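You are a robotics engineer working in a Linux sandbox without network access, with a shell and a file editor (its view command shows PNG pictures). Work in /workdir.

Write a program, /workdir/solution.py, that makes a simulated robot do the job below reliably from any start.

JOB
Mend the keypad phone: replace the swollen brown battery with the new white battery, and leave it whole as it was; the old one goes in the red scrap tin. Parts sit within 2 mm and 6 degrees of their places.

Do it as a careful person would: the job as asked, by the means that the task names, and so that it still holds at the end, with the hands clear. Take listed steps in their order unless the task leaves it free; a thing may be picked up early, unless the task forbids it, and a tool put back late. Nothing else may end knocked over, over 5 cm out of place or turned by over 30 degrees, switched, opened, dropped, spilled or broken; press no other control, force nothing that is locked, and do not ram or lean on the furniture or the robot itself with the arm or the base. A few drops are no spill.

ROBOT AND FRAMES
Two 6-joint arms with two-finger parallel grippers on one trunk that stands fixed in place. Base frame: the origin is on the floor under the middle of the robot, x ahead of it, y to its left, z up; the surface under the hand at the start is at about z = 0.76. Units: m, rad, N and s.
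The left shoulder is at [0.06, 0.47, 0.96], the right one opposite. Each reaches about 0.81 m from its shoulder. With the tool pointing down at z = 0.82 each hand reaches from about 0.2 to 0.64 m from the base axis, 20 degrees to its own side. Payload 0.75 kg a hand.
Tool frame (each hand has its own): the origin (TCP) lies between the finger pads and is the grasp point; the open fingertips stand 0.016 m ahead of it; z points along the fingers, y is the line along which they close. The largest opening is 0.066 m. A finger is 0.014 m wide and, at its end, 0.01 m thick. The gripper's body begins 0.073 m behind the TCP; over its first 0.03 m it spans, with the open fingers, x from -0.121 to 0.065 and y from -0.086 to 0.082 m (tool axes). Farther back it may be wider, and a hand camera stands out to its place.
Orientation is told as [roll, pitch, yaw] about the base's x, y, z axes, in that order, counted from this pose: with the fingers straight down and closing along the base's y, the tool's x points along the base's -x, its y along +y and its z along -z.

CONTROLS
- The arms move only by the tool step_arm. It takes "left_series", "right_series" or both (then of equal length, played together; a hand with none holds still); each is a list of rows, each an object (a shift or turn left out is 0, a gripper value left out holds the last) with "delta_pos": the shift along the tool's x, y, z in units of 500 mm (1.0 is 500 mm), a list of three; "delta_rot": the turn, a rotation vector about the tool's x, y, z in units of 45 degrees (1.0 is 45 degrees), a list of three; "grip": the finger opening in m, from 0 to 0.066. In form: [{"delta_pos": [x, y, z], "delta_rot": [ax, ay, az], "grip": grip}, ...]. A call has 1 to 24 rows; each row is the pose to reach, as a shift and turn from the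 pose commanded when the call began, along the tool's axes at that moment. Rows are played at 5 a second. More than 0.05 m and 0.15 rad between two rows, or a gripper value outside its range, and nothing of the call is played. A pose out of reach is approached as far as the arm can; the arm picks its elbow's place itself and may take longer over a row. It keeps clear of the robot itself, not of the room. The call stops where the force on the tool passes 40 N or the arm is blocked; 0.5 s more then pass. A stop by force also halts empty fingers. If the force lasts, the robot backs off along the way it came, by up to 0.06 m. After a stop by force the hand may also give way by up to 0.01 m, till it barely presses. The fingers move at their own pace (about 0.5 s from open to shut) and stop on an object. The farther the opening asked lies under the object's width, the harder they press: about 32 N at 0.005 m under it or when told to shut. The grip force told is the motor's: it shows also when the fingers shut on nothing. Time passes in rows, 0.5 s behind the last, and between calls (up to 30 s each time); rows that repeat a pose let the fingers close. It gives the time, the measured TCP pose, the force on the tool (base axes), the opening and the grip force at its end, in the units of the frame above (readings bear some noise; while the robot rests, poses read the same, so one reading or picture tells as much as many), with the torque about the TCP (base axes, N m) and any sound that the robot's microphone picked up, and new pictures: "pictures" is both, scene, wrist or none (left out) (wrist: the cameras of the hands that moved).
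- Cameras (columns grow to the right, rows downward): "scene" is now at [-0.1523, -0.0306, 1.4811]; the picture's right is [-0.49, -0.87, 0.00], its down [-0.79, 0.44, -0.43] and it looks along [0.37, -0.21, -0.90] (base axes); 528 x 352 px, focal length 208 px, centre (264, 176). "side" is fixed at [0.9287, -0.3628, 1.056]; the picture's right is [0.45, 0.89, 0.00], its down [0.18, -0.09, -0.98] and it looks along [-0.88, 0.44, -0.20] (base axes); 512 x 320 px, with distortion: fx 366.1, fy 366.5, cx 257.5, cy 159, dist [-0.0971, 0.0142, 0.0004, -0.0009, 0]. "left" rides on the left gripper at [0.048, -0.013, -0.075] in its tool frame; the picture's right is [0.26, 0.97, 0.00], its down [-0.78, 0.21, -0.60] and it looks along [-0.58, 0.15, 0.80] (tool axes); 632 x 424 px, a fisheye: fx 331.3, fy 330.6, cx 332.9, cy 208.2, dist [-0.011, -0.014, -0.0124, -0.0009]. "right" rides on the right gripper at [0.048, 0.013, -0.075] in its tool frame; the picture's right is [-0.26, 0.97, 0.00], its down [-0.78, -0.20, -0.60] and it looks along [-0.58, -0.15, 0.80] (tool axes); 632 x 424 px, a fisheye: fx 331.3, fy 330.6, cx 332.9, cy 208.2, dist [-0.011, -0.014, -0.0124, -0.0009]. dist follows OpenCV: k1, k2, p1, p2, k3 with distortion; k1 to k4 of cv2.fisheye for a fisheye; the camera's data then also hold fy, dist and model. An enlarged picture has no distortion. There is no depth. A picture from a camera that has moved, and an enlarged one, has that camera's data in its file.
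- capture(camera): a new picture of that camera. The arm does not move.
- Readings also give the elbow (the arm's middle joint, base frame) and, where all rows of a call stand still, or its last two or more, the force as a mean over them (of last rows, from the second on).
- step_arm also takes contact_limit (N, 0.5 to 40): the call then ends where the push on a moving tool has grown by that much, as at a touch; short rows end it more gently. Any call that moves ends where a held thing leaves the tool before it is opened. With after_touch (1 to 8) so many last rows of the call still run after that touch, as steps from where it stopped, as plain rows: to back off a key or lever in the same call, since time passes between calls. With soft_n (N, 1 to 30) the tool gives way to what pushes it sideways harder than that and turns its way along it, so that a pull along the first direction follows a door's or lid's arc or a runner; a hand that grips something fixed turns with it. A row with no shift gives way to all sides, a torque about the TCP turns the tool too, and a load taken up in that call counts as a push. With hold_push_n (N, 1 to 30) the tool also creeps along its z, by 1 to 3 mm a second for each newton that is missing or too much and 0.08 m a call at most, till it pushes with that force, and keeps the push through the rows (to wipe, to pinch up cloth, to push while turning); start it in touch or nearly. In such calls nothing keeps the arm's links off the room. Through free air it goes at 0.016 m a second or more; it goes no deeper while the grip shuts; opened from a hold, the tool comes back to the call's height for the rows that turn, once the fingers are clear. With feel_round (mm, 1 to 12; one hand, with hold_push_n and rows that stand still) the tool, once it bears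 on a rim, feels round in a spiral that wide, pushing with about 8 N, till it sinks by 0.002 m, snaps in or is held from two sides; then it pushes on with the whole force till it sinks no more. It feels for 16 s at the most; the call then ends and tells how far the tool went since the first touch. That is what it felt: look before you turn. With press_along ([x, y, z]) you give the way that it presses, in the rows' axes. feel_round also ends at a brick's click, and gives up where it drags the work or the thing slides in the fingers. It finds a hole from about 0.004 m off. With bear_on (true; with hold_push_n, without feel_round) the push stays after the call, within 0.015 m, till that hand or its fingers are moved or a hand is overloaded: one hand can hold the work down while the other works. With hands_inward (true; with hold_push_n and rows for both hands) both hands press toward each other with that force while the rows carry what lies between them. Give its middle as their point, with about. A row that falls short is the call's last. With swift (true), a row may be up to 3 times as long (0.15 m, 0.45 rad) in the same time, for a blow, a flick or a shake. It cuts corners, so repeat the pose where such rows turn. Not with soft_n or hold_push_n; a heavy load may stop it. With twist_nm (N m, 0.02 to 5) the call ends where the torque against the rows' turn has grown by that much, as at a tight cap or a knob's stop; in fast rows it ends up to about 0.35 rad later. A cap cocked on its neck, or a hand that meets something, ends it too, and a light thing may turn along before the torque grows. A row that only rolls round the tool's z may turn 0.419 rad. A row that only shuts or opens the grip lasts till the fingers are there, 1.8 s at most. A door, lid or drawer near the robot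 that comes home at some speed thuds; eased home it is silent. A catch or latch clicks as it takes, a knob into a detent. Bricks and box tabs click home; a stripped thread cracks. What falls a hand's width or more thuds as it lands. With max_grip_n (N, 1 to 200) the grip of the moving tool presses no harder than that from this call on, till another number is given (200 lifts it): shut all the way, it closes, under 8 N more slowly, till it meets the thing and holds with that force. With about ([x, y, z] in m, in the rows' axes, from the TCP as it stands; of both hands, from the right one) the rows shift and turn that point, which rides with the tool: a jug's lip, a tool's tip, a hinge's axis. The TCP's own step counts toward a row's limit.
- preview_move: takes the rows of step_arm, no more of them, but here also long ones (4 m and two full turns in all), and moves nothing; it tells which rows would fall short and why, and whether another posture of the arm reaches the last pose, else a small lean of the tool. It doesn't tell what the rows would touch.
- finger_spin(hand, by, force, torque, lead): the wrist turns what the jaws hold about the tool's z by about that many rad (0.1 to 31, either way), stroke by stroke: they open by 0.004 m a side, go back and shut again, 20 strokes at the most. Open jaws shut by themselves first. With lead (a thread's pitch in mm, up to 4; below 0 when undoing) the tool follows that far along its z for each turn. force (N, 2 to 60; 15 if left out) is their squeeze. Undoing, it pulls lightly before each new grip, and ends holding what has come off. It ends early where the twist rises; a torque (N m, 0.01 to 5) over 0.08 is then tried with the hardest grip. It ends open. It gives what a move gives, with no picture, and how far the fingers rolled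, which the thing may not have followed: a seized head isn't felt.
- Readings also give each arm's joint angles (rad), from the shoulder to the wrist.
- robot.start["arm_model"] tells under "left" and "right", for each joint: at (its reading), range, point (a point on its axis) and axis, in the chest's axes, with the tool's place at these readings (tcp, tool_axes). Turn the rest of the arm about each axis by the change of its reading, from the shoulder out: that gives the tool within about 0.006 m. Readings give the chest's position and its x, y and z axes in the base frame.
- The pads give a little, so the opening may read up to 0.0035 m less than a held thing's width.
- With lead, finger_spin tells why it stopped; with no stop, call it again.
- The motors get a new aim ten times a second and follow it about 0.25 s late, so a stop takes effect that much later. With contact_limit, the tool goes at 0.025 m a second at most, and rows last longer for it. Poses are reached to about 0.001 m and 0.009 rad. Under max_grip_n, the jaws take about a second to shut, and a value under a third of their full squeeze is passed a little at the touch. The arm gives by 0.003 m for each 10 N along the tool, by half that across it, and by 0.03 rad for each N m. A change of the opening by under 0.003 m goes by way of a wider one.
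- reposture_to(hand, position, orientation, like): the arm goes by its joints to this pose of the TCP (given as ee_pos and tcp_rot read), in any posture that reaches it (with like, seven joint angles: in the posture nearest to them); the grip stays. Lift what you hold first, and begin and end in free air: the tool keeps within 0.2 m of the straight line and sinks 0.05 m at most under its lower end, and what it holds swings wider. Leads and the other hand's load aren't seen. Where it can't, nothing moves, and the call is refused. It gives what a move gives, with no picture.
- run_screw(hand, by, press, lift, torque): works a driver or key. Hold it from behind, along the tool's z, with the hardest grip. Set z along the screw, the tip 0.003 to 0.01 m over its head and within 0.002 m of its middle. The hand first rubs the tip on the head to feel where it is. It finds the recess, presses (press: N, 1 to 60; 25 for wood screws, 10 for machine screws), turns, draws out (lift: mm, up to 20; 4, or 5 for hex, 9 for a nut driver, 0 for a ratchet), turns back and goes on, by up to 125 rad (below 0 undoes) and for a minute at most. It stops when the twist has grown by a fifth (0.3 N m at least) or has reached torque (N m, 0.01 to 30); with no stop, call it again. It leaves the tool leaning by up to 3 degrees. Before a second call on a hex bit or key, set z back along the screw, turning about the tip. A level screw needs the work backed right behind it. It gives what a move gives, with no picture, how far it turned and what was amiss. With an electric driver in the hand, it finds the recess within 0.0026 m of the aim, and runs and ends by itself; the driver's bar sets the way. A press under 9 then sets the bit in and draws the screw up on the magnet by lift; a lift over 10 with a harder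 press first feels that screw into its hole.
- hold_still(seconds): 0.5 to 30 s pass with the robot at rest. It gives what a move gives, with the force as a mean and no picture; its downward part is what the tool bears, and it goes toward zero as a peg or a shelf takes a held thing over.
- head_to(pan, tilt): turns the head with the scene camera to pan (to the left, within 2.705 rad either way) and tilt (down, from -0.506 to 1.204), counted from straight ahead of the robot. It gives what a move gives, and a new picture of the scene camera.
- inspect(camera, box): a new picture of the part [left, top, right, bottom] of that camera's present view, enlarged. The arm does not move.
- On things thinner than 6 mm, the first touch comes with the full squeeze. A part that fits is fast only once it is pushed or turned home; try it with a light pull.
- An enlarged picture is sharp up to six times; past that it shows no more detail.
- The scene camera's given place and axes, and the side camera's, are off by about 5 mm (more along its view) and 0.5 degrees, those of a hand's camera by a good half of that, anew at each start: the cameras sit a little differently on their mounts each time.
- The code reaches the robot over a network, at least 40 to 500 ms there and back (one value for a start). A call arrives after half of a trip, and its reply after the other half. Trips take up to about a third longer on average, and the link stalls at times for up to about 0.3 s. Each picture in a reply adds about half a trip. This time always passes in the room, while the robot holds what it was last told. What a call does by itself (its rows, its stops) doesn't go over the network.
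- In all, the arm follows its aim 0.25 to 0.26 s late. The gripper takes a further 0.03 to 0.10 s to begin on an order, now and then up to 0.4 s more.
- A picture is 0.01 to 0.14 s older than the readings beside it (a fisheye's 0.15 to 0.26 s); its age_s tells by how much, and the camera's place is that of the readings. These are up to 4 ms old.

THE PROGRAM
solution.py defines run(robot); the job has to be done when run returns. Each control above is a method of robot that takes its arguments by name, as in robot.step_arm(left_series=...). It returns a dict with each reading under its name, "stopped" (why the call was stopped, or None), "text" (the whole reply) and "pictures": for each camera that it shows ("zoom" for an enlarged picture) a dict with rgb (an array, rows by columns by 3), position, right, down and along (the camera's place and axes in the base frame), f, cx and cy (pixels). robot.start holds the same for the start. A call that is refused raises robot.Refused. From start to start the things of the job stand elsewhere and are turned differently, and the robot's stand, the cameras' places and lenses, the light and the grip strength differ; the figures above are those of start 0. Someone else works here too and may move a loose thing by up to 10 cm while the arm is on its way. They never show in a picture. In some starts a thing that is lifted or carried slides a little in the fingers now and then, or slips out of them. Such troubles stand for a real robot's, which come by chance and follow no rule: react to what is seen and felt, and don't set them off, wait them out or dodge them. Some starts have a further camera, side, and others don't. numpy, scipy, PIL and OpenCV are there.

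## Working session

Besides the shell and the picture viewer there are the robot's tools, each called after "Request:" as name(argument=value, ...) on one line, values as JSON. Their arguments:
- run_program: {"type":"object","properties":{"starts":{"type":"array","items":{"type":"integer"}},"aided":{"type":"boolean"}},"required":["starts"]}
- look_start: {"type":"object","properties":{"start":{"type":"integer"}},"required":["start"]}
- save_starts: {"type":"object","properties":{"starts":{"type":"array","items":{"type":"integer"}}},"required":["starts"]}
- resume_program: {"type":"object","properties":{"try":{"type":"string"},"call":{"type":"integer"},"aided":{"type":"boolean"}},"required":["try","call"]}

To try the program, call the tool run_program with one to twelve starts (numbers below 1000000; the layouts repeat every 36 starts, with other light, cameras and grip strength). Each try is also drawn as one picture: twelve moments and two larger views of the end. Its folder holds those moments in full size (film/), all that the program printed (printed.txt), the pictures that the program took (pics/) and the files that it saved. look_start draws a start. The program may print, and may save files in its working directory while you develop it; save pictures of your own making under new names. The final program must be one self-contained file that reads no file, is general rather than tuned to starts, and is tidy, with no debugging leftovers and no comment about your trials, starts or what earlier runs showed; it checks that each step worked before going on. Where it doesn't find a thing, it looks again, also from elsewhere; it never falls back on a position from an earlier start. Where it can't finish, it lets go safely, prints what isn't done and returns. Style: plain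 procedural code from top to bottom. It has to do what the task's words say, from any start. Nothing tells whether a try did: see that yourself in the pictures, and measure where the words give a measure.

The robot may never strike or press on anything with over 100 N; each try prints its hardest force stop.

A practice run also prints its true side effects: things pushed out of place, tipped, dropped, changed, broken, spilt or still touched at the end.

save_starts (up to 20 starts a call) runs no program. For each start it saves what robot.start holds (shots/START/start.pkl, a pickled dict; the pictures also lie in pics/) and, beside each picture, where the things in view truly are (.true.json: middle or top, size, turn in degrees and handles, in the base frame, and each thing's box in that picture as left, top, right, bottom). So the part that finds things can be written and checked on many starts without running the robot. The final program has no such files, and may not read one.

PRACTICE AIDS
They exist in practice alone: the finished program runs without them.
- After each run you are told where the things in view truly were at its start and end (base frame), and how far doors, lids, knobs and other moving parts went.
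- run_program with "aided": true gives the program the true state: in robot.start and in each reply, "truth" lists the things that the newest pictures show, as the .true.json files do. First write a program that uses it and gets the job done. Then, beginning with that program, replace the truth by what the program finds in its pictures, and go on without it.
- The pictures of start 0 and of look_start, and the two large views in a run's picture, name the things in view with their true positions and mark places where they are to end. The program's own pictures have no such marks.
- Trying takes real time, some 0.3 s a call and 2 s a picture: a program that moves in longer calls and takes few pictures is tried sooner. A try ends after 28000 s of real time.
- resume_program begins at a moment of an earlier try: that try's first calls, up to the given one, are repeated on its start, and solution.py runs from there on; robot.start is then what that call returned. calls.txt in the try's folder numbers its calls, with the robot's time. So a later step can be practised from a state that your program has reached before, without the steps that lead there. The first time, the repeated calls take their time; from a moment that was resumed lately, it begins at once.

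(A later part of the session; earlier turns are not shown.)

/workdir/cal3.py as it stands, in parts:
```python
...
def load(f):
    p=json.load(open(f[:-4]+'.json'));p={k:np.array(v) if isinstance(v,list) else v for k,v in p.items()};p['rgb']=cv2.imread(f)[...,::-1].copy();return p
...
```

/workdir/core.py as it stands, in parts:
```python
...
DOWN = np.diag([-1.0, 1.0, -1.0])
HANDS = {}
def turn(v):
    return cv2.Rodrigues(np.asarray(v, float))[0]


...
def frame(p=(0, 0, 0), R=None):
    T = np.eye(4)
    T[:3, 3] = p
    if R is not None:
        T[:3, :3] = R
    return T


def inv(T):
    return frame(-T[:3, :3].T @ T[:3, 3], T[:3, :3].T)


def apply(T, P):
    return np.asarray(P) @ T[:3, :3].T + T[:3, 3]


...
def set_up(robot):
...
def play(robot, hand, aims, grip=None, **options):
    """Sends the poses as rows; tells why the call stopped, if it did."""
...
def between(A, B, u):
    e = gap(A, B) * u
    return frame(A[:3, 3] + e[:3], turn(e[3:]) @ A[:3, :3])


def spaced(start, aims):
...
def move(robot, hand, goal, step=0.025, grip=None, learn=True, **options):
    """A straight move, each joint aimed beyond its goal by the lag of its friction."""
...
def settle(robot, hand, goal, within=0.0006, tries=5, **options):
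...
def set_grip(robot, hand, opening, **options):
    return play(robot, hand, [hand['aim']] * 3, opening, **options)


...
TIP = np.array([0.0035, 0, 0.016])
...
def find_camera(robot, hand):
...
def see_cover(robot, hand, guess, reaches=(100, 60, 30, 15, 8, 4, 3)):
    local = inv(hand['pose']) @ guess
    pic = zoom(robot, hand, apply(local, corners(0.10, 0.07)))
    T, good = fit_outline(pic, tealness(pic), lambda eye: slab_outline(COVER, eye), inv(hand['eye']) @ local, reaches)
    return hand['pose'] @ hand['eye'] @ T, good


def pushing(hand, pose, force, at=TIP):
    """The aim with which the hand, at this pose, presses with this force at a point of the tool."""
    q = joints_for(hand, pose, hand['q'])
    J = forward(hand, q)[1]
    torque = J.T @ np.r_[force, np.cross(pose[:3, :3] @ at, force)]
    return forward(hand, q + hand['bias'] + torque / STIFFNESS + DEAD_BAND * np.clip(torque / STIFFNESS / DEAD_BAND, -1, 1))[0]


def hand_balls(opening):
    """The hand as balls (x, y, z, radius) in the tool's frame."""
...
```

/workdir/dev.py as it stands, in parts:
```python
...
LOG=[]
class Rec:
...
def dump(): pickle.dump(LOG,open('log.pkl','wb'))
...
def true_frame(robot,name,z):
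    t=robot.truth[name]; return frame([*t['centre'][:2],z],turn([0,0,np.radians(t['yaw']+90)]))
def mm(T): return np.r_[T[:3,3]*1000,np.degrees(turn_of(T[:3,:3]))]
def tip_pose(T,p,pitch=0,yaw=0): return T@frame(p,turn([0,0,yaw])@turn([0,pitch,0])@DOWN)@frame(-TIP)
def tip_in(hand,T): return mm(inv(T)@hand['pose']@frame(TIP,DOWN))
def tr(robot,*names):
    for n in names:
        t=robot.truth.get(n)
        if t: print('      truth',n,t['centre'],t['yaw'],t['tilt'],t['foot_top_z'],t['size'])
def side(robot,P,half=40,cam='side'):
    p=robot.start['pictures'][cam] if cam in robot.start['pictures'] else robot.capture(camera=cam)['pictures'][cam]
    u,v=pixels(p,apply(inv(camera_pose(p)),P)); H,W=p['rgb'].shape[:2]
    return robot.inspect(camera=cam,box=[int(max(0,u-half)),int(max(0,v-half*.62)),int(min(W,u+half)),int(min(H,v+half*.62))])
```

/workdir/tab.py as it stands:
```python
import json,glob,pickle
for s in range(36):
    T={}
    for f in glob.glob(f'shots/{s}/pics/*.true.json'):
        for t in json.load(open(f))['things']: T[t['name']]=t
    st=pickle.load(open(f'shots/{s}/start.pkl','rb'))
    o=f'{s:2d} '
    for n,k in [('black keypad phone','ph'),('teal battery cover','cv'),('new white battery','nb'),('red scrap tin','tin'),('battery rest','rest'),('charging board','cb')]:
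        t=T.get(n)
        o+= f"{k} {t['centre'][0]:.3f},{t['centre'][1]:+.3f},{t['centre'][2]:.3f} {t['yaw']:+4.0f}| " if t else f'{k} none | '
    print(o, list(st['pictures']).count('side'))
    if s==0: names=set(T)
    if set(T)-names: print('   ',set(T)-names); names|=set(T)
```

View /workdir/runs/012_start18/film.png

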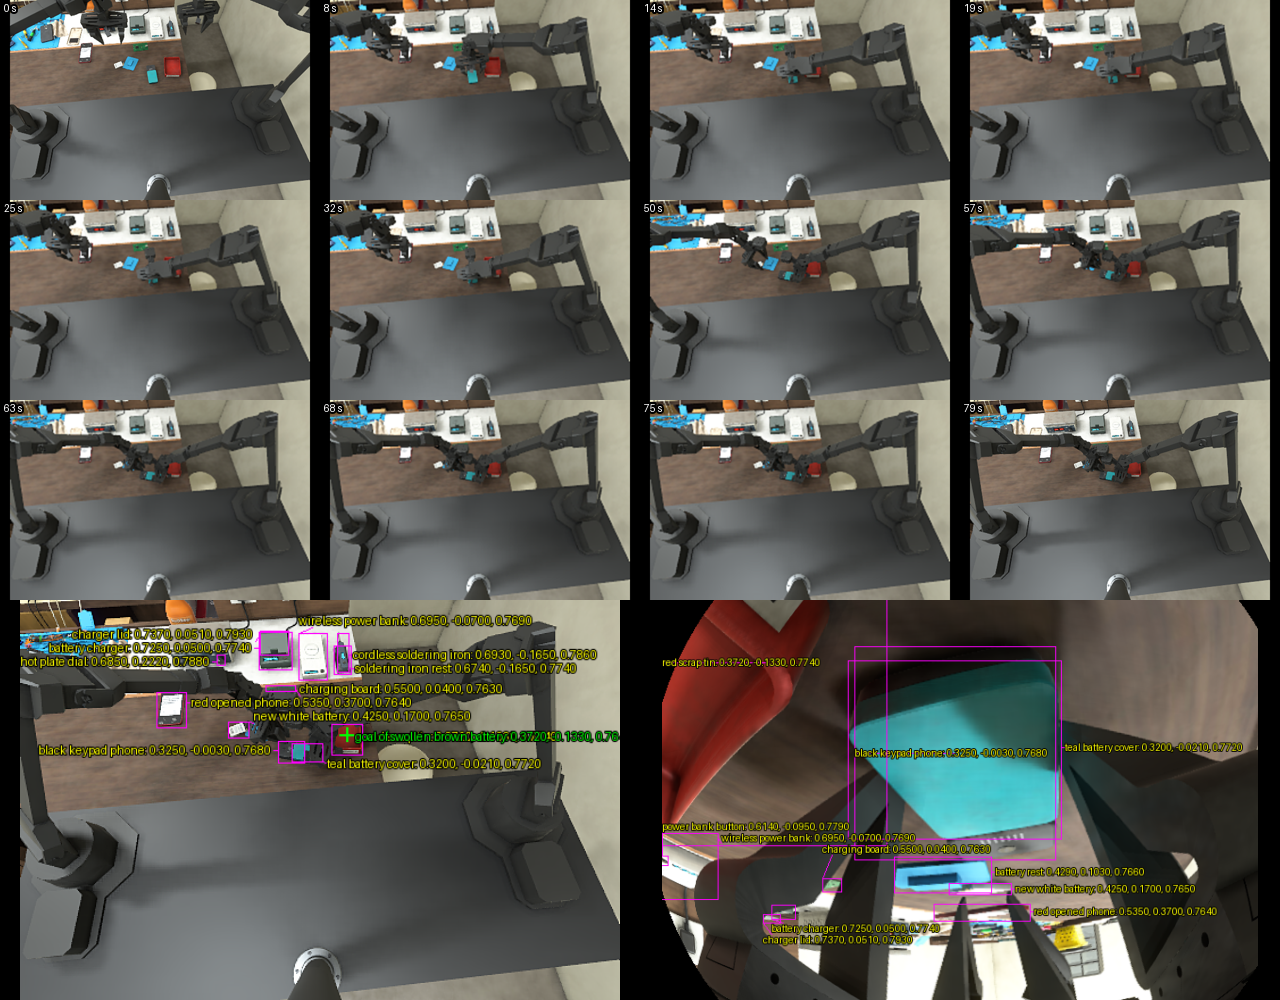

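```bash
cd /workdir && python3 mont.py 3 0.7 runs/012_start18/pics/0{34,37,40,44,49,62}_zoom.png; cat plan1.py; cat mont.py; python3 tab.py
```

```text
from core import *
import pickle,sys
np.set_printoptions(suppress=True, linewidth=200, precision=3)
class Rb: pass
rb=Rb(); rb.start=pickle.load(open('runs/011_start0/log.pkl','rb'))[0][2]; set_up(rb)
SH={'left':np.array([.06,.47,.96]),'right':np.array([.06,-.47,.96])}
def balls(T,op):
    B=hand_balls(op); return np.c_[apply(T,B[:,:3]),B[:,3]]
def clear(A,B): return (np.linalg.norm(A[:,None,:3]-B[None,:,:3],axis=2)-A[:,None,3]-B[None,:,3]).min()
def leaned(p,az,lean,yaw): return frame(p,turn(lean*np.array([-np.sin(az),np.cos(az),0]))@turn([0,0,yaw])@DOWN)@frame(-TIP)
def reach(h,T): return np.linalg.norm(apply(T,[0,0,-0.2])-SH[h])
if __name__=='__main__':
  for pitch,yaw0 in ((0,0),(-0.25,0),(-0.5,0),(0,np.pi),(0.25,np.pi)):
    A=frame([0,0,-0.005],turn([0,0,yaw0])@turn([0,pitch,0])@DOWN)@frame(-TIP)
    BA=np.vstack([balls(frame([0,0,dz])@A,0.066) for dz in (0,0.02)])
    print('pitch',pitch,'yaw',yaw0)
    for az in np.radians([0,30,60,75,90,105,120,135]):
        best=[]
        for lean in np.radians([20,30,40,50,60]):
            b=(-1,0)
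            for yaw in np.radians(np.arange(-180,180,15)):
                B=balls(leaned([0.066,0.005,0],az,lean,yaw),0)
                low=(B[:,2]-B[:,3])[B[:,3]>0.0151].min(); low=min(low,(B[:,2]-B[:,3])[np.isclose(hand_balls(0)[:,0],0.048)].min())
                if low>0.008: b=max(b,(clear(BA,B),np.degrees(yaw)))
            best.append('%4d@%4d'%(b[0]*1000,b[1]))
        print('  az',round(np.degrees(az)),best)
import sys,cv2,numpy as np,glob,os
def mont(files,out,cols=2,scale=1.0):
    ims=[]
    for f in files:
        im=cv2.imread(f) if isinstance(f,str) else f
        if scale!=1: im=cv2.resize(im,None,fx=scale,fy=scale,interpolation=cv2.INTER_AREA if scale<1 else cv2.INTER_CUBIC)
        im=im.copy()
        if isinstance(f,str): cv2.putText(im,os.path.basename(f)[:-4],(3,14),0,0.45,(0,255,255),1)
        ims.append(im)
    H=max(i.shape[0] for i in ims);W=max(i.shape[1] for i in ims)
    rows=(len(ims)+cols-1)//cols
    m=np.zeros((rows*H,cols*W,3),np.uint8)
    for k,i in enumerate(ims): m[k//cols*H:k//cols*H+i.shape[0],k%cols*W:k%cols*W+i.shape[1]]=i
    cv2.imwrite(out,m)
if __name__=='__main__':
    mont(sys.argv[3:],'pics/m.png',int(sys.argv[1]),float(sys.argv[2]))
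 0 ph 0.432,-0.051,0.768 -119| cv 0.415,-0.042,0.772 -119| nb 0.302,-0.066,0.763 +111| tin 0.342,-0.183,0.774 -106| rest 0.295,+0.046,0.766  -96| cb 0.550,-0.010,0.763  -86|  1
 1 ph 0.436,+0.109,0.768 -104| cv 0.418,+0.114,0.772 -104| nb 0.313,-0.134,0.763  +70| tin 0.468,-0.162,0.774 -121| rest 0.484,-0.001,0.766 -107| cb 0.600,-0.060,0.763  -86|  1
 2 ph 0.403,-0.037,0.768  -81| cv 0.385,-0.040,0.772  -81| nb 0.415,+0.163,0.763  +50| tin 0.338,-0.184,0.774 -101| rest 0.310,+0.079,0.766 -105| cb 0.550,-0.010,0.763  -86|  1
    {'soldering iron power button'}
 3 ph 0.476,-0.069,0.768 -125| cv 0.461,-0.058,0.772 -125| nb 0.531,+0.109,0.765  -51| tin 0.384,-0.135,0.774  +55| rest 0.557,+0.046,0.766 -111| cb 0.665,-0.184,0.763 -131|  1
 4 ph 0.426,-0.034,0.768  -89| cv 0.408,-0.035,0.772  -89| nb 0.380,+0.137,0.766  -16| tin 0.393,-0.138,0.774  -97| rest 0.438,+0.132,0.766  -75| cb none |  1
 5 ph 0.424,-0.063,0.768  -96| cv 0.406,-0.061,0.772  -96| nb 0.473,+0.147,0.763 -133| tin 0.477,-0.191,0.774 -106| rest 0.551,-0.015,0.766  -96| cb 0.650,-0.010,0.763  -86|  1
 6 ph 0.365,-0.085,0.768  -86| cv 0.346,-0.087,0.772  -86| nb 0.382,+0.060,0.766  -96| tin 0.357,-0.183,0.774  -86| rest 0.333,+0.084,0.766  -86| cb 0.600,-0.010,0.763  -86|  1
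 7 ph 0.409,+0.026,0.768  -45| cv 0.396,+0.013,0.772  -45| nb 0.433,+0.109,0.767   +3| tin 0.463,-0.116,0.774  -86| rest 0.451,+0.151,0.766  -76| cb 0.600,+0.040,0.763  -86|  1
 8 ph 0.350,-0.011,0.768 -118| cv 0.333,-0.003,0.772 -118| nb 0.491,+0.028,0.763  -53| tin 0.395,-0.135,0.774 -100| rest 0.431,+0.143,0.766  -61| cb 0.600,+0.040,0.763  -86|  1
 9 ph 0.393,-0.058,0.768 -101| cv 0.375,-0.055,0.772 -101| nb 0.433,+0.087,0.766 -147| tin 0.327,-0.176,0.774  -77| rest 0.395,+0.058,0.766  -62| cb 0.550,-0.010,0.763  -86|  1
10 ph 0.341,-0.015,0.768  -70| cv 0.324,-0.022,0.772  -70| nb 0.287,+0.116,0.763 +162| tin 0.458,-0.148,0.774  -97| rest 0.484,+0.060,0.766  -67| cb 0.600,+0.040,0.763  -86|  1
11 ph 0.407,-0.015,0.768  -91| cv 0.388,-0.015,0.772  -91| nb 0.422,+0.146,0.765  +54| tin 0.349,-0.126,0.774 -112| rest 0.448,+0.098,0.766  -66| cb 0.600,+0.040,0.763  -86|  1
12 ph 0.471,-0.179,0.768  -64| cv 0.454,-0.187,0.772  -64| nb 0.436,-0.100,0.763  -38| tin 0.310,-0.144,0.774   -1| rest 0.318,+0.050,0.766  -91| cb 0.600,-0.010,0.763  -86|  1
13 ph 0.504,+0.058,0.768  -91| cv 0.485,+0.059,0.772  -91| nb 0.353,+0.076,0.763 -113| tin 0.439,-0.074,0.774 +166| rest 0.456,+0.162,0.766 -110| cb none |  1
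14 ph 0.500,-0.062,0.768 -130| cv 0.486,-0.050,0.772 -130| nb 0.539,+0.120,0.765  +15| tin 0.463,-0.217,0.774 -129| rest 0.558,+0.051,0.766 -134| cb 0.665,-0.184,0.763 -131|  1
15 ph 0.382,+0.041,0.768  -73| cv 0.364,+0.035,0.772  -73| nb 0.482,+0.009,0.763   -1| tin 0.464,-0.093,0.774  -92| rest 0.420,+0.147,0.766  -76| cb none |  1
16 ph 0.455,-0.020,0.768  -56| cv 0.439,-0.031,0.772  -56| nb 0.349,+0.199,0.763  +77| tin 0.346,-0.158,0.774  -89| rest 0.334,+0.100,0.766  -99| cb 0.600,+0.040,0.763  -86|  1
17 ph 0.462,-0.145,0.768  -82| cv 0.443,-0.148,0.772  -82| nb 0.287,+0.084,0.763  +87| tin 0.271,-0.065,0.774   +3| rest 0.443,+0.000,0.766  -60| cb 0.550,-0.010,0.763  -86|  1
18 ph 0.339,-0.015,0.768  -86| cv 0.320,-0.016,0.772  -86| nb 0.425,+0.170,0.765 -162| tin 0.372,-0.133,0.774  -94| rest 0.429,+0.103,0.766 -113| cb 0.550,+0.040,0.763  -86|  1
19 ph 0.406,+0.013,0.768  -81| cv 0.387,+0.010,0.772  -81| nb 0.317,-0.119,0.763  -37| tin 0.485,-0.092,0.774  -92| rest 0.404,+0.121,0.766 -101| cb 0.600,+0.040,0.763  -86|  1
20 ph 0.326,-0.022,0.768  -96| cv 0.307,-0.020,0.772  -96| nb 0.422,+0.090,0.763 +170| tin 0.365,-0.139,0.774 -107| rest 0.311,+0.128,0.766 -105| cb 0.550,+0.040,0.763  -86|  1
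21 ph 0.388,+0.029,0.768  -96| cv 0.370,+0.031,0.772  -96| nb 0.417,+0.122,0.763  -43| tin 0.467,-0.089,0.774  -84| rest 0.538,+0.139,0.766  -63| cb 0.650,+0.090,0.763  -86|  1
22 ph 0.380,-0.045,0.768 -101| cv 0.362,-0.041,0.772 -101| nb 0.457,+0.056,0.763  +44| tin 0.409,-0.154,0.774  -84| rest 0.298,+0.068,0.766  -70| cb 0.550,-0.010,0.763  -86|  1
23 ph 0.435,-0.102,0.768  -83| cv 0.416,-0.105,0.772  -83| nb 0.323,-0.129,0.763  -77| tin 0.356,-0.223,0.774  -83| rest 0.320,+0.002,0.766 -114| cb 0.550,-0.060,0.763  -86|  1
24 ph 0.396,+0.056,0.768  -94| cv 0.377,+0.057,0.772  -94| nb 0.515,+0.035,0.763 +139| tin 0.428,-0.086,0.774  -69| rest 0.409,+0.168,0.766 -106| cb 0.650,+0.090,0.763  -86|  1
25 ph 0.448,+0.003,0.768 -133| cv 0.435,+0.015,0.772 -133| nb 0.529,+0.103,0.763 -133| tin 0.438,-0.165,0.774 +129| rest 0.540,-0.084,0.766 -131| cb 0.665,-0.184,0.763 -131|  1
26 ph 0.490,-0.049,0.768  -83| cv 0.471,-0.051,0.772  -83| nb 0.302,+0.049,0.771  -95| tin 0.312,-0.099,0.774  +27| rest 0.334,+0.062,0.766  -73| cb none |  1
27 ph 0.452,-0.047,0.768  -91| cv 0.434,-0.046,0.772  -91| nb 0.331,-0.160,0.763  -81| tin 0.477,-0.161,0.774  -61| rest 0.313,+0.052,0.766 -100| cb 0.600,-0.010,0.763  -86|  1
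28 ph 0.402,-0.028,0.768  -77| cv 0.384,-0.032,0.772  -77| nb 0.405,+0.074,0.765 +115| tin 0.336,-0.135,0.774  -97| rest 0.348,+0.111,0.766  -91| cb none |  1
29 ph 0.455,-0.065,0.768  -54| cv 0.440,-0.076,0.772  -54| nb 0.293,+0.034,0.763 -165| tin 0.441,-0.195,0.774  -95| rest 0.394,+0.057,0.766  -89| cb 0.600,-0.010,0.763  -86|  1
30 ph 0.338,-0.027,0.768  -74| cv 0.320,-0.032,0.772  -74| nb 0.385,+0.128,0.765 +164| tin 0.352,-0.137,0.774  -88| rest 0.445,+0.131,0.766 -112| cb 0.600,+0.040,0.763  -86|  1
31 ph 0.412,-0.070,0.768  -83| cv 0.394,-0.072,0.772  -83| nb 0.503,+0.062,0.769  +47| tin 0.491,-0.186,0.774  -80| rest 0.474,+0.090,0.766  -59| cb 0.650,-0.010,0.763  -86|  1
32 ph 0.344,-0.014,0.768 -135| cv 0.331,+0.000,0.772 -135| nb 0.362,+0.187,0.763  -36| tin 0.481,-0.088,0.774  -91| rest 0.488,+0.031,0.766  -58| cb 0.600,+0.040,0.763  -86|  1
33 ph 0.463,-0.058,0.768 -140| cv 0.451,-0.044,0.772 -140| nb 0.492,+0.078,0.763 +145| tin 0.407,-0.167,0.774 -115| rest 0.569,+0.027,0.766 -110| cb none |  1
34 ph 0.346,-0.012,0.768  -66| cv 0.329,-0.019,0.772  -66| nb 0.331,+0.125,0.763 +146| tin 0.393,-0.142,0.774  -99| rest 0.476,+0.038,0.766  -86| cb 0.600,+0.040,0.763  -86|  1
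35 ph 0.447,+0.020,0.768  -92| cv 0.429,+0.021,0.772  -92| nb 0.341,+0.126,0.770 +143| tin 0.454,-0.107,0.774  -94| rest 0.377,+0.137,0.766  -80| cb 0.600,+0.040,0.763  -86|  1
```

View /workdir/pics/m.png

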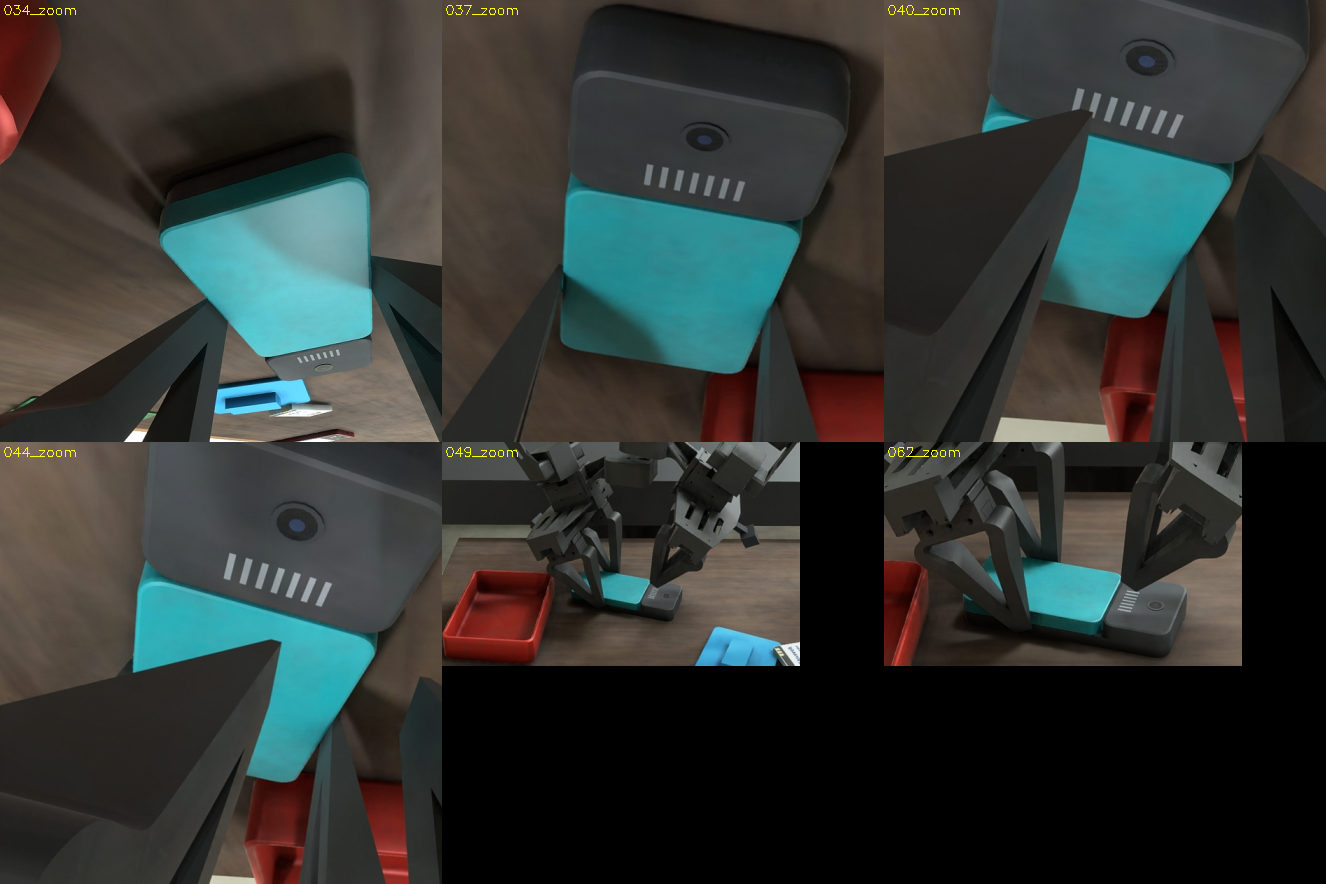

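```bash
cd /workdir && export OMP_NUM_THREADS=1 && python3 plan1.py; python3 - <<'E'
import pickle,numpy as np
np.set_printoptions(suppress=True,precision=4,linewidth=200)
s=pickle.load(open('runs/012_start18/log.pkl','rb'))[0][2]
for h in ('left','right'):
    for k,v in s['arm_model'][h].items(): print(h,k,np.array(v).tolist())
print(s['text'])
E
```

```text
pitch 0 yaw 0
  az 0 [' -42@ -14', ' -22@ -14', ' -12@ -14', '-1000@   0', '-1000@   0']
  az 30 [' -35@ 105', ' -19@  29', ' -11@  45', '-1000@   0', '-1000@   0']
  az 60 [' -19@  59', '  -9@  45', '  -4@  45', '-1000@   0', '-1000@   0']
  az 75 [' -23@  45', ' -10@  59', '  -1@  59', '-1000@   0', '-1000@   0']
  az 90 [' -24@   0', ' -13@  59', '  -8@  75', '-1000@   0', '-1000@   0']
  az 105 [' -26@  14', ' -22@  59', ' -21@  90', '-1000@   0', '-1000@   0']
  az 120 [' -25@  14', ' -27@  14', ' -26@  14', '-1000@   0', '-1000@   0']
  az 135 [' -28@  45', ' -34@  14', ' -46@   0', '-1000@   0', '-1000@   0']
pitch -0.25 yaw 0
  az 0 ['  -4@ -14', '   4@  45', '  10@ -14', '-1000@   0', '-1000@   0']
  az 30 ['  -7@  29', '   7@  75', '   8@-105', '-1000@   0', '-1000@   0']
  az 60 ['  -8@  59', '   9@  14', '   9@ -75', '-1000@   0', '-1000@   0']
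  az 75 ['  -8@  59', '   5@  29', '   7@  59', '-1000@   0', '-1000@   0']
  az 90 [' -10@  45', '   0@  45', '  -2@  75', '-1000@   0', '-1000@   0']
  az 105 [' -11@  45', '  -9@  45', ' -17@ -14', '-1000@   0', '-1000@   0']
  az 120 [' -14@  45', ' -15@  45', ' -20@  14', '-1000@   0', '-1000@   0']
  az 135 [' -20@  45', ' -15@  29', ' -28@  29', '-1000@   0', '-1000@   0']
pitch -0.5 yaw 0
  az 0 ['  23@  45', '  34@  45', '  45@ -14', '-1000@   0', '-1000@   0']
  az 30 ['  23@  59', '  34@  59', '  42@  14', '-1000@   0', '-1000@   0']
  az 60 ['  19@   0', '  27@   0', '  35@  45', '-1000@   0', '-1000@   0']
  az 75 ['  16@  29', '  20@  45', '  23@   0', '-1000@   0', '-1000@   0']
  az 90 ['   9@  45', '  15@  45', '   9@ -45', '-1000@   0', '-1000@   0']
  az 105 ['   0@  45', '   4@  45', '  -3@ -29', '-1000@   0', '-1000@   0']
  az 120 [' -10@  45', '  -2@  45', ' -15@ -29', '-1000@   0', '-1000@   0']
  az 135 [' -19@ 105', '  -7@  29', ' -14@  45', '-1000@   0', '-1000@   0']
pitch 0 yaw 3.141592653589793
  az 0 ['  -5@-135', '  11@ 150', '  24@ 150', '-1000@   0', '-1000@   0']
  az 30 ['  -4@-119', '   8@  59', '  19@-135', '-1000@   0', '-1000@   0']
  az 60 ['  -8@ -14', '   0@ -14', '  10@ -14', '-1000@   0', '-1000@   0']
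  az 75 [' -10@   0', '  -3@   0', '   1@  59', '-1000@   0', '-1000@   0']
  az 90 [' -17@  45', ' -16@   0', '  -7@  75', '-1000@   0', '-1000@   0']
  az 105 [' -20@  14', ' -18@  45', ' -18@  29', '-1000@   0', '-1000@   0']
  az 120 [' -22@  14', ' -23@  29', ' -27@   0', '-1000@   0', '-1000@   0']
  az 135 [' -24@  29', ' -29@  29', ' -40@   0', '-1000@   0', '-1000@   0']
pitch 0.25 yaw 3.141592653589793
  az 0 ['  13@ -45', '  31@  45', '  45@-135', '-1000@   0', '-1000@   0']
  az 30 ['  13@  59', '  29@  59', '  42@ 150', '-1000@   0', '-1000@   0']
  az 60 ['   3@  59', '  15@ -14', '  30@ -14', '-1000@   0', '-1000@   0']
  az 75 ['  -3@ -14', '   8@ -14', '  15@   0', '-1000@   0', '-1000@   0']
  az 90 ['  -4@ -14', '  -2@   0', '  -1@  14', '-1000@   0', '-1000@   0']
  az 105 [' -11@ -14', ' -13@   0', ' -15@  14', '-1000@   0', '-1000@   0']
  az 120 [' -16@ -14', ' -15@  29', ' -15@  45', '-1000@   0', '-1000@   0']
  az 135 [' -19@   0', ' -13@  29', ' -23@  45', '-1000@   0', '-1000@   0']
left at [0.8964, 0.24487, 0.0, 1.31493, 0.0007, 1.59296, 0.89378]
left range [[-3.05433, 3.05433], [-1.81514, 1.22173], [0.0, 0.0], [0.03491, 3.10669], [-3.05433, 3.05433], [-1.8326, 2.19911], [-3.05433, 3.05433]]
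left point [[0.06, 0.47, -0.0481], [0.06, 0.47, 0.0], [0.06, 0.47, 0.0], [0.1415, 0.3681, 0.2766], [0.2664, 0.2119, 0.2788], [0.3288, 0.1338, 0.2799], [0.328, 0.1346, 0.1752]]
left axis [[0.0, 0.0, -1.0], [0.7811, 0.6244, 0.0], [0.0, 0.0, 0.0], [0.7811, 0.6244, 0.0], [-0.6244, 0.781, -0.011], [0.7811, 0.6244, -0.0008], [0.0076, -0.0082, 0.9999]]
left slides [False, False, False, False, False, False, False]
left tcp [0.3274, 0.1354, 0.0802]
left tool_axes [[-1.0, 0.0018, 0.0068], [0.0019, 1.0, 0.0082], [-0.0068, 0.0082, -0.9999]]
right at [0.7175, 0.1672, 0.0, 1.468, 0.00105, 1.51826, 0.71506]
right range [[-3.05433, 3.05433], [-1.81514, 1.22173], [0.0, 0.0], [0.03491, 3.10669], [-3.05433, 3.05433], [-1.8326, 2.19911], [-3.05433, 3.05433]]
right point [[0.06, -0.47, -0.048], [0.06, -0.47, 0.0], [0.06, -0.47, 0.0], [0.1419, -0.3986, 0.2859], [0.2923, -0.2673, 0.273], [0.3674, -0.2017, 0.2665], [0.3664, -0.2025, 0.1618]]
right axis [[0.0, 0.0, 1.0], [-0.6575, 0.7535, 0.0], [0.0, 0.0, 0.0], [-0.6575, 0.7535, 0.0], [0.7519, 0.6561, -0.0645], [-0.6574, 0.7535, 0.001], [-0.0098, -0.0072, -0.9999]]
right slides [False, False, False, False, False, False, False]
right tcp [0.3656, -0.2031, 0.0668]
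right tool_axes [[-1.0, -0.0015, 0.009], [-0.0015, 1.0, -0.0071], [-0.009, -0.0071, -0.9999]]
clock: 0.0
left_ee_pos: [0.3267, 0.1346, 1.042]
left_tcp_rot: [0.009, 0.006, -0.002]
left_contact_force: [0.6, -0.7, 0.0]
left_ft_torque: [0.03, 0.01, 0.0]
left_opening: 0.066
left_gripper_force: 0.0
left_joint angles: [0.897, 0.244, 0.0, 1.314, 0.0, 1.593, 0.894]
left_elbow: [0.1414, 0.3648, 1.2372]
right_ee_pos: [0.3666, -0.2041, 1.0255]
right_tcp_rot: [-0.008, 0.01, 0.004]
right_contact_force: [-0.1, 0.0, -0.2]
right_ft_torque: [0.01, 0.02, 0.02]
right_opening: 0.0657
right_gripper_force: 0.1
right_joint angles: [0.717, 0.168, 0.0, 1.468, 0.002, 1.518, 0.716]
right_elbow: [0.1407, -0.3992, 1.2482]
chest position: [-0.0004, -0.0001, 0.9599]
chest axes: [[1.0, 0.0, 0.0], [0.0, 1.0, 0.0], [0.0, 0.0, 1.0]]
head pan, tilt: [-0.099, 1.147]
```

```bash
cd /workdir && export OMP_NUM_THREADS=1 && cat >> dev.py <<'E'
def leaned(T,p,az,lean,yaw): return T@frame(p,turn(lean*np.array([-np.sin(az),np.cos(az),0]))@turn([0,0,yaw])@DOWN)@frame(-TIP)
def balls(T,op):
    B=hand_balls(op); return np.c_[apply(T,B[:,:3]),B[:,3]]
def clear(A,B): return (np.linalg.norm(A[:,None,:3]-B[None,:,:3],axis=2)-A[:,None,3]-B[None,:,3]).min()
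def press(robot,h,P,F,n=6):
    return play(robot,h,spaced(h['aim'],[between(h['aim'],pushing(h,P,np.array(F,float)),u) for u in np.linspace(0,1,n+1)[1:]]))
E
cat > e10.py <<'E'
def run(robot):
    robot=Rec(robot); set_up(robot)
    L,R=HANDS['left'],HANDS['right']
    C=true_frame(robot,'teal battery cover',0.776)
    move(robot,R,frame([0.33,-0.25,0.95],DOWN))
    find_camera(robot,R)
    az,lean,yaw=np.radians([55,40,45])
    move(robot,L,leaned(C,[0.06,0.02,0.06],az,lean,yaw))
    find_camera(robot,L)
    CL,good=see_cover(robot,L,C); print('L tip',tip_in(L,CL),good,mm(CL))
    settle(robot,L,leaned(CL,[0.066,0.003,0.015],az,lean,yaw),step=0.01,tries=2)
    CL,good=see_cover(robot,L,CL); print('L tip',tip_in(L,CL),good,mm(CL))
    settle(robot,L,leaned(CL,[0.066,0.003,0.008],az,lean,yaw),step=0.01,tries=2,grip=0.0)
    print('L tip',tip_in(L,CL),L['force'])
    r=play(robot,L,[L['aim']]*8,hold_push_n=8,bear_on=True,press_along=(L['aim'][:3,:3].T@[0,0,-1]).tolist())
    print('L tip',tip_in(L,CL),L['force']); tr(robot,'teal battery cover')
    h=R
    move(robot,h,tip_pose(C,[-0.06,-0.03,0.06],-0.5))
    move(robot,h,tip_pose(C,[-0.02,0,0.04],-0.5))
    for z in (0.02,0.006,-0.0042):
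        C,good=see_cover(robot,h,C); print('tip',tip_in(h,C),good,mm(C))
        n=len(LOG); ok=settle(robot,h,tip_pose(C,[0,0,z],-0.5),step=0.01,tries=3); print(ok,len(LOG)-n,h['bias']*1000)
    print('clear',clear(balls(L['pose'],0),balls(R['pose'],0.066)))
    r=set_grip(robot,h,0.04,max_grip_n=20); r=set_grip(robot,h,0.04); print(r['right_opening'],r['right_gripper_force'])
    C,good=see_cover(robot,h,C); print('tip',tip_in(h,C),good,mm(C))
    held=inv(C)@h['pose']
    side(robot,C[:3,3]+[0,0,0.06],110)
    P0=R['pose']
    for F in (0.5,1,1.5,2,3,4,6):
        press(robot,R,P0,[0,0,F],3); print('F',F,R['force'],L['force'],mm(inv(C)@R['pose']@inv(held)),tip_in(L,CL))
        C2,good=see_cover(robot,h,h['pose']@inv(held)); print('tip',tip_in(h,C2),good,mm(C2)); tr(robot,'teal battery cover','black keypad phone','swollen brown battery')
        if R['pose'][2,3]>P0[2,3]+0.008: break
    side(robot,C[:3,3]+[0,0,0.01],50)
    dump()
E
cat core.py dev.py e10.py > solution.py
```

```text
(no output)
```

Request:
run_program(starts=[2], aided=true)

```text
start 2: the program ran to its end; ended at 40 s after 38 calls; force stops 0; side effects: kp phone is still touched; kp cover is still touched; picture: runs/013_start2/film.png
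truly, at the start (base frame, m): black keypad phone middle [0.403, -0.037, 0.768], turned -81.0 degrees; new white battery middle [0.415, 0.163, 0.763], turned 50.0 degrees; teal battery cover middle [0.385, -0.04, 0.772], turned -81.0 degrees; tin top [0.338, -0.184, 0.764], turned -101.0 degrees; red scrap tin middle [0.338, -0.184, 0.774], turned -101.0 degrees; battery rest middle [0.31, 0.079, 0.766], turned -105.0 degrees; charging board middle [0.55, -0.01, 0.763], turned -86.0 degrees; power bank button middle [0.614, -0.145, 0.779], slid to -0.0 (shut 0.0, open 0.002); soldering iron power button middle [0.625, -0.215, 0.796], slid to -0.0 (shut 0.0, open 0.002); red opened phone middle [0.535, 0.32, 0.764], turned -90.0 degrees; cordless soldering iron middle [0.693, -0.215, 0.786], turned 0.0 degrees; hot plate dial middle [0.685, 0.172, 0.788], turned to -50.0 degrees (shut -50.0, open 50.0); soldering iron rest middle [0.674, -0.215, 0.774], turned 0.0 degrees
truly, at the end (base frame, m): black keypad phone middle [0.407, -0.042, 0.768], turned -80.0 degrees; new white battery middle [0.415, 0.163, 0.763], turned 50.0 degrees; teal battery cover middle [0.391, -0.037, 0.787], turned -80.0 degrees; swollen brown battery middle [0.388, -0.046, 0.77], turned -80.0 degrees; tin top [0.338, -0.184, 0.764], turned -101.0 degrees; charging board middle [0.55, -0.01, 0.763], turned -86.0 degrees; battery rest middle [0.31, 0.079, 0.766], turned -105.0 degrees; red scrap tin middle [0.338, -0.184, 0.774], turned -101.0 degrees; power bank button middle [0.614, -0.145, 0.779], slid to -0.0 (shut 0.0, open 0.002); soldering iron power button middle [0.625, -0.215, 0.796], slid to -0.0 (shut 0.0, open 0.002); wireless power bank middle [0.695, -0.12, 0.769], turned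 -90.0 degrees; battery charger middle [0.725, 0.0, 0.774], turned -90.0 degrees; charger lid middle [0.737, 0.001, 0.793], turned to -0.0 degrees (shut 0.0, open 105.0); cordless soldering iron middle [0.693, -0.215, 0.786], turned 0.0 degrees; soldering iron rest middle [0.674, -0.215, 0.774], turned 0.0 degrees; hot plate dial middle [0.685, 0.172, 0.788], turned to -50.0 degrees (shut -50.0, open 50.0)
truly, parts that move: power bank button slides from 0 (shut) to 2 (open) mm: -0 at the start, -0 to -0 on the way, -0 at the end; soldering iron power button slides from 0 (shut) to 2 (open) mm: -0 at the start, -0 to -0 on the way, -0 at the end; hot plate dial turns from -50 (shut) to 50 (open) degrees: -50 at the start, -50 to -50 on the way, -50 at the end; charger lid turns from 0 (shut) to 105 (open) degrees: -0 at the start, -0 to -0 on the way, -0 at the end; charger power button slides from 0 (shut) to 2 (open) mm: -0 at the start, -0 to -0 on the way, -0 at the end
0.93 775.5   -1.24  -1.49  11.76]
False 3 [  0.68 -10.65   4.14   4.66  -4.51  -2.59]
clear 0.032517194572748695
   call 24 step_arm heard: pop
0.0495 17.9
tip [ -1.96   0.13  -5.06  -0.53 -28.5   -0.8 ] 0.8225806451612904 [385.96 -42.41 776.02  -1.04  -1.7   12.53]
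F 0.5 [-0.5  0.3 -0.3] [-2.9  3.6 12.5] [-0.2   0.2   0.35  0.02  0.07  0.09] [ 65.75  -2.51   6.08 -23.53  35.28  42.68]
tip [ -1.85   0.06  -5.14  -0.59 -28.55  -0.72] 0.7903225806451613 [385.59 -42.22 776.43  -0.96  -1.57  12.55]
      truth teal battery cover [0.388, -0.046, 0.773] -80.0 0 [0.769, 0.777] [0.05, 0.079, 0.008]
      truth black keypad phone [0.406, -0.043, 0.768] -80.0 0 [0.76, 0.776] [0.05, 0.116, 0.016]
F 1 [-3.4 -4.8 -2.9] [-2.1  2.7 11.5] [ 0.2   0.13  0.88 -0.04  0.02  0.  ] [ 67.38  -2.7    6.96 -23.83  35.25  42.77]
tip [ -1.84   0.06  -5.13  -0.57 -28.58  -0.7 ] 0.8387096774193549 [385.98 -42.19 776.97  -1.03  -1.59  12.44]
      truth teal battery cover [0.388, -0.045, 0.774] -80.0 0 [0.77, 0.778] [0.05, 0.079, 0.008]
      truth black keypad phone [0.406, -0.042, 0.768] -80.0 0 [0.76, 0.776] [0.05, 0.116, 0.016]
F 1.5 [-1.8 -0.3 -4. ] [-2.1  2.8 10.2] [ 1.23  1.11  2.67  0.04 -0.2   0.25] [ 67.38  -2.7    6.96 -23.83  35.25  42.77]
tip [ -1.86   0.05  -5.17  -0.5  -28.75  -0.66] 0.8064516129032258 [386.75 -40.97 778.8   -1.    -1.64  12.64]
      truth teal battery cover [0.388, -0.044, 0.774] -80.0 0 [0.77, 0.779] [0.05, 0.079, 0.008]
      truth black keypad phone [0.406, -0.042, 0.768] -80.0 0 [0.76, 0.776] [0.05, 0.116, 0.016]
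F 2 [-2.4 -3.3 -5.4] [-1.6  4.4 11.3] [ 1.04  1.48  2.72  0.14 -0.1   0.2 ] [ 67.38  -2.7    6.96 -23.83  35.25  42.77]
tip [ -1.87   0.06  -5.18  -0.52 -28.77  -0.65] 0.8225806451612904 [386.49 -40.65 778.85  -0.89  -1.5   12.59]
      truth teal battery cover [0.388, -0.044, 0.775] -80.0 0 [0.771, 0.779] [0.05, 0.079, 0.008]
      truth black keypad phone [0.406, -0.042, 0.768] -80.0 0 [0.76, 0.776] [0.05, 0.116, 0.016]
F 3 [-0.9 -0.8 -3.2] [-0.2  2.4  9.4] [ 5.16  6.03 14.64  1.   -1.5   0.51] [ 67.38  -2.7    6.96 -23.83  35.25  42.77]
tip [ -1.67   0.13  -5.12  -0.76 -28.57  -0.71] 0.6935483870967742 [388.96 -35.29 790.72   0.35  -2.98  13.05]
      truth teal battery cover [0.391, -0.037, 0.787] -80.0 2 [0.782, 0.793] [0.05, 0.079, 0.008]
      truth black keypad phone [0.407, -0.042, 0.768] -80.0 0 [0.76, 0.776] [0.05, 0.116, 0.016]
      truth swollen brown battery [0.388, -0.046, 0.77] -80.0 0 [0.767, 0.773] [0.034, 0.053, 0.006]
```

```bash
cd /workdir && head -30 runs/013_start2/printed.txt; ls runs/013_start2/pics/*.png; python3 mont.py 3 0.7 $(ls runs/013_start2/pics/*zoom.png | awk 'NR==3||NR==4||NR==9||NR==10||NR>=15')
```

```text
eye right [-0.87  0.18  3.15 -0.57  0.02  1.02] 0.8928571428571429
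eye left [ 1.25  2.98  1.   -0.16  0.06  0.17] 0.9761904761904762
L tip [ 64.74  13.69  64.55 -24.19  35.75  44.66] 0.9193548387096774 [379.65 -28.8  772.08   2.03  -0.58   7.26]
L tip [ 63.03   6.45  11.71 -21.69  34.89  42.84] 0.7903225806451613 [381.7  -32.21 771.37   2.11  -0.6    7.56]
L tip [ 64.44   2.09   9.05 -22.3   34.94  42.87] [ 2.3 -2.7  0.4]
L tip [ 66.51  -0.83   6.4  -23.29  35.18  42.78] [-9.6  9.5 10.8]
      truth teal battery cover [0.386, -0.043, 0.772] -81.0 0 [0.768, 0.776] [0.05, 0.079, 0.008]
tip [-19.82   0.63  39.29   0.53 -27.06  -2.85] 0.9838709677419355 [386.02 -41.48 776.04  -1.37  -1.51  11.73]
True 1 [ 0.68 -7.19  1.5  -0.52 -2.63  3.73]
tip [  0.75   0.18  20.87   0.02 -28.79   0.17] 0.8064516129032258 [385.31 -41.34 775.07  -1.35  -1.61  11.85]
False 3 [ 0.68 -7.51  1.71  2.27 -3.87  3.44]
tip [  0.     0.06   5.49  -0.18 -28.78   0.62] 0.8225806451612904 [385.14 -40.93 775.5   -1.24  -1.49  11.76]
False 3 [  0.68 -10.65   4.14   4.66  -4.51  -2.59]
clear 0.032517194572748695
   call 24 step_arm heard: pop
0.0495 17.9
tip [ -1.96   0.13  -5.06  -0.53 -28.5   -0.8 ] 0.8225806451612904 [385.96 -42.41 776.02  -1.04  -1.7   12.53]
F 0.5 [-0.5  0.3 -0.3] [-2.9  3.6 12.5] [-0.2   0.2   0.35  0.02  0.07  0.09] [ 65.75  -2.51   6.08 -23.53  35.28  42.68]
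tip [ -1.85   0.06  -5.14  -0.59 -28.55  -0.72] 0.7903225806451613 [385.59 -42.22 776.43  -0.96  -1.57  12.55]
      truth teal battery cover [0.388, -0.046, 0.773] -80.0 0 [0.769, 0.777] [0.05, 0.079, 0.008]
      truth black keypad phone [0.406, -0.043, 0.768] -80.0 0 [0.76, 0.776] [0.05, 0.116, 0.016]
F 1 [-3.4 -4.8 -2.9] [-2.1  2.7 11.5] [ 0.2   0.13  0.88 -0.04  0.02  0.  ] [ 67.38  -2.7    6.96 -23.83  35.25  42.77]
tip [ -1.84   0.06  -5.13  -0.57 -28.58  -0.7 ] 0.8387096774193549 [385.98 -42.19 776.97  -1.03  -1.59  12.44]
      truth teal battery cover [0.388, -0.045, 0.774] -80.0 0 [0.77, 0.778] [0.05, 0.079, 0.008]
      truth black keypad phone [0.406, -0.042, 0.768] -80.0 0 [0.76, 0.776] [0.05, 0.116, 0.016]
F 1.5 [-1.8 -0.3 -4. ] [-2.1  2.8 10.2] [ 1.23  1.11  2.67  0.04 -0.2   0.25] [ 67.38  -2.7    6.96 -23.83  35.25  42.77]
tip [ -1.86   0.05  -5.17  -0.5  -28.75  -0.66] 0.8064516129032258 [386.75 -40.97 778.8   -1.    -1.64  12.64]
      truth teal battery cover [0.388, -0.044, 0.774] -80.0 0 [0.77, 0.779] [0.05, 0.079, 0.008]
      truth black keypad phone [0.406, -0.042, 0.768] -80.0 0 [0.76, 0.776] [0.05, 0.116, 0.016]
F 2 [-2.4 -3.3 -5.4] [-1.6  4.4 11.3] [ 1.04  1.48  2.72  0.14 -0.1   0.2 ] [ 67.38  -2.7    6.96 -23.83  35.25  42.77]
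runs/013_start2/pics/000_left.png
runs/013_start2/pics/000_right.png
runs/013_start2/pics/000_scene.png
runs/013_start2/pics/000_side.png
runs/013_start2/pics/002_zoom.png
runs/013_start2/pics/005_zoom.png
runs/013_start2/pics/006_zoom.png
runs/013_start2/pics/009_zoom.png
runs/013_start2/pics/017_zoom.png
runs/013_start2/pics/019_zoom.png
runs/013_start2/pics/024_zoom.png
runs/013_start2/pics/031_zoom.png
runs/013_start2/pics/032_zoom.png
runs/013_start2/pics/034_zoom.png
runs/013_start2/pics/036_zoom.png
runs/013_start2/pics/039_zoom.png
runs/013_start2/pics/041_zoom.png
runs/013_start2/pics/043_zoom.png
runs/013_start2/pics/044_zoom.png
```

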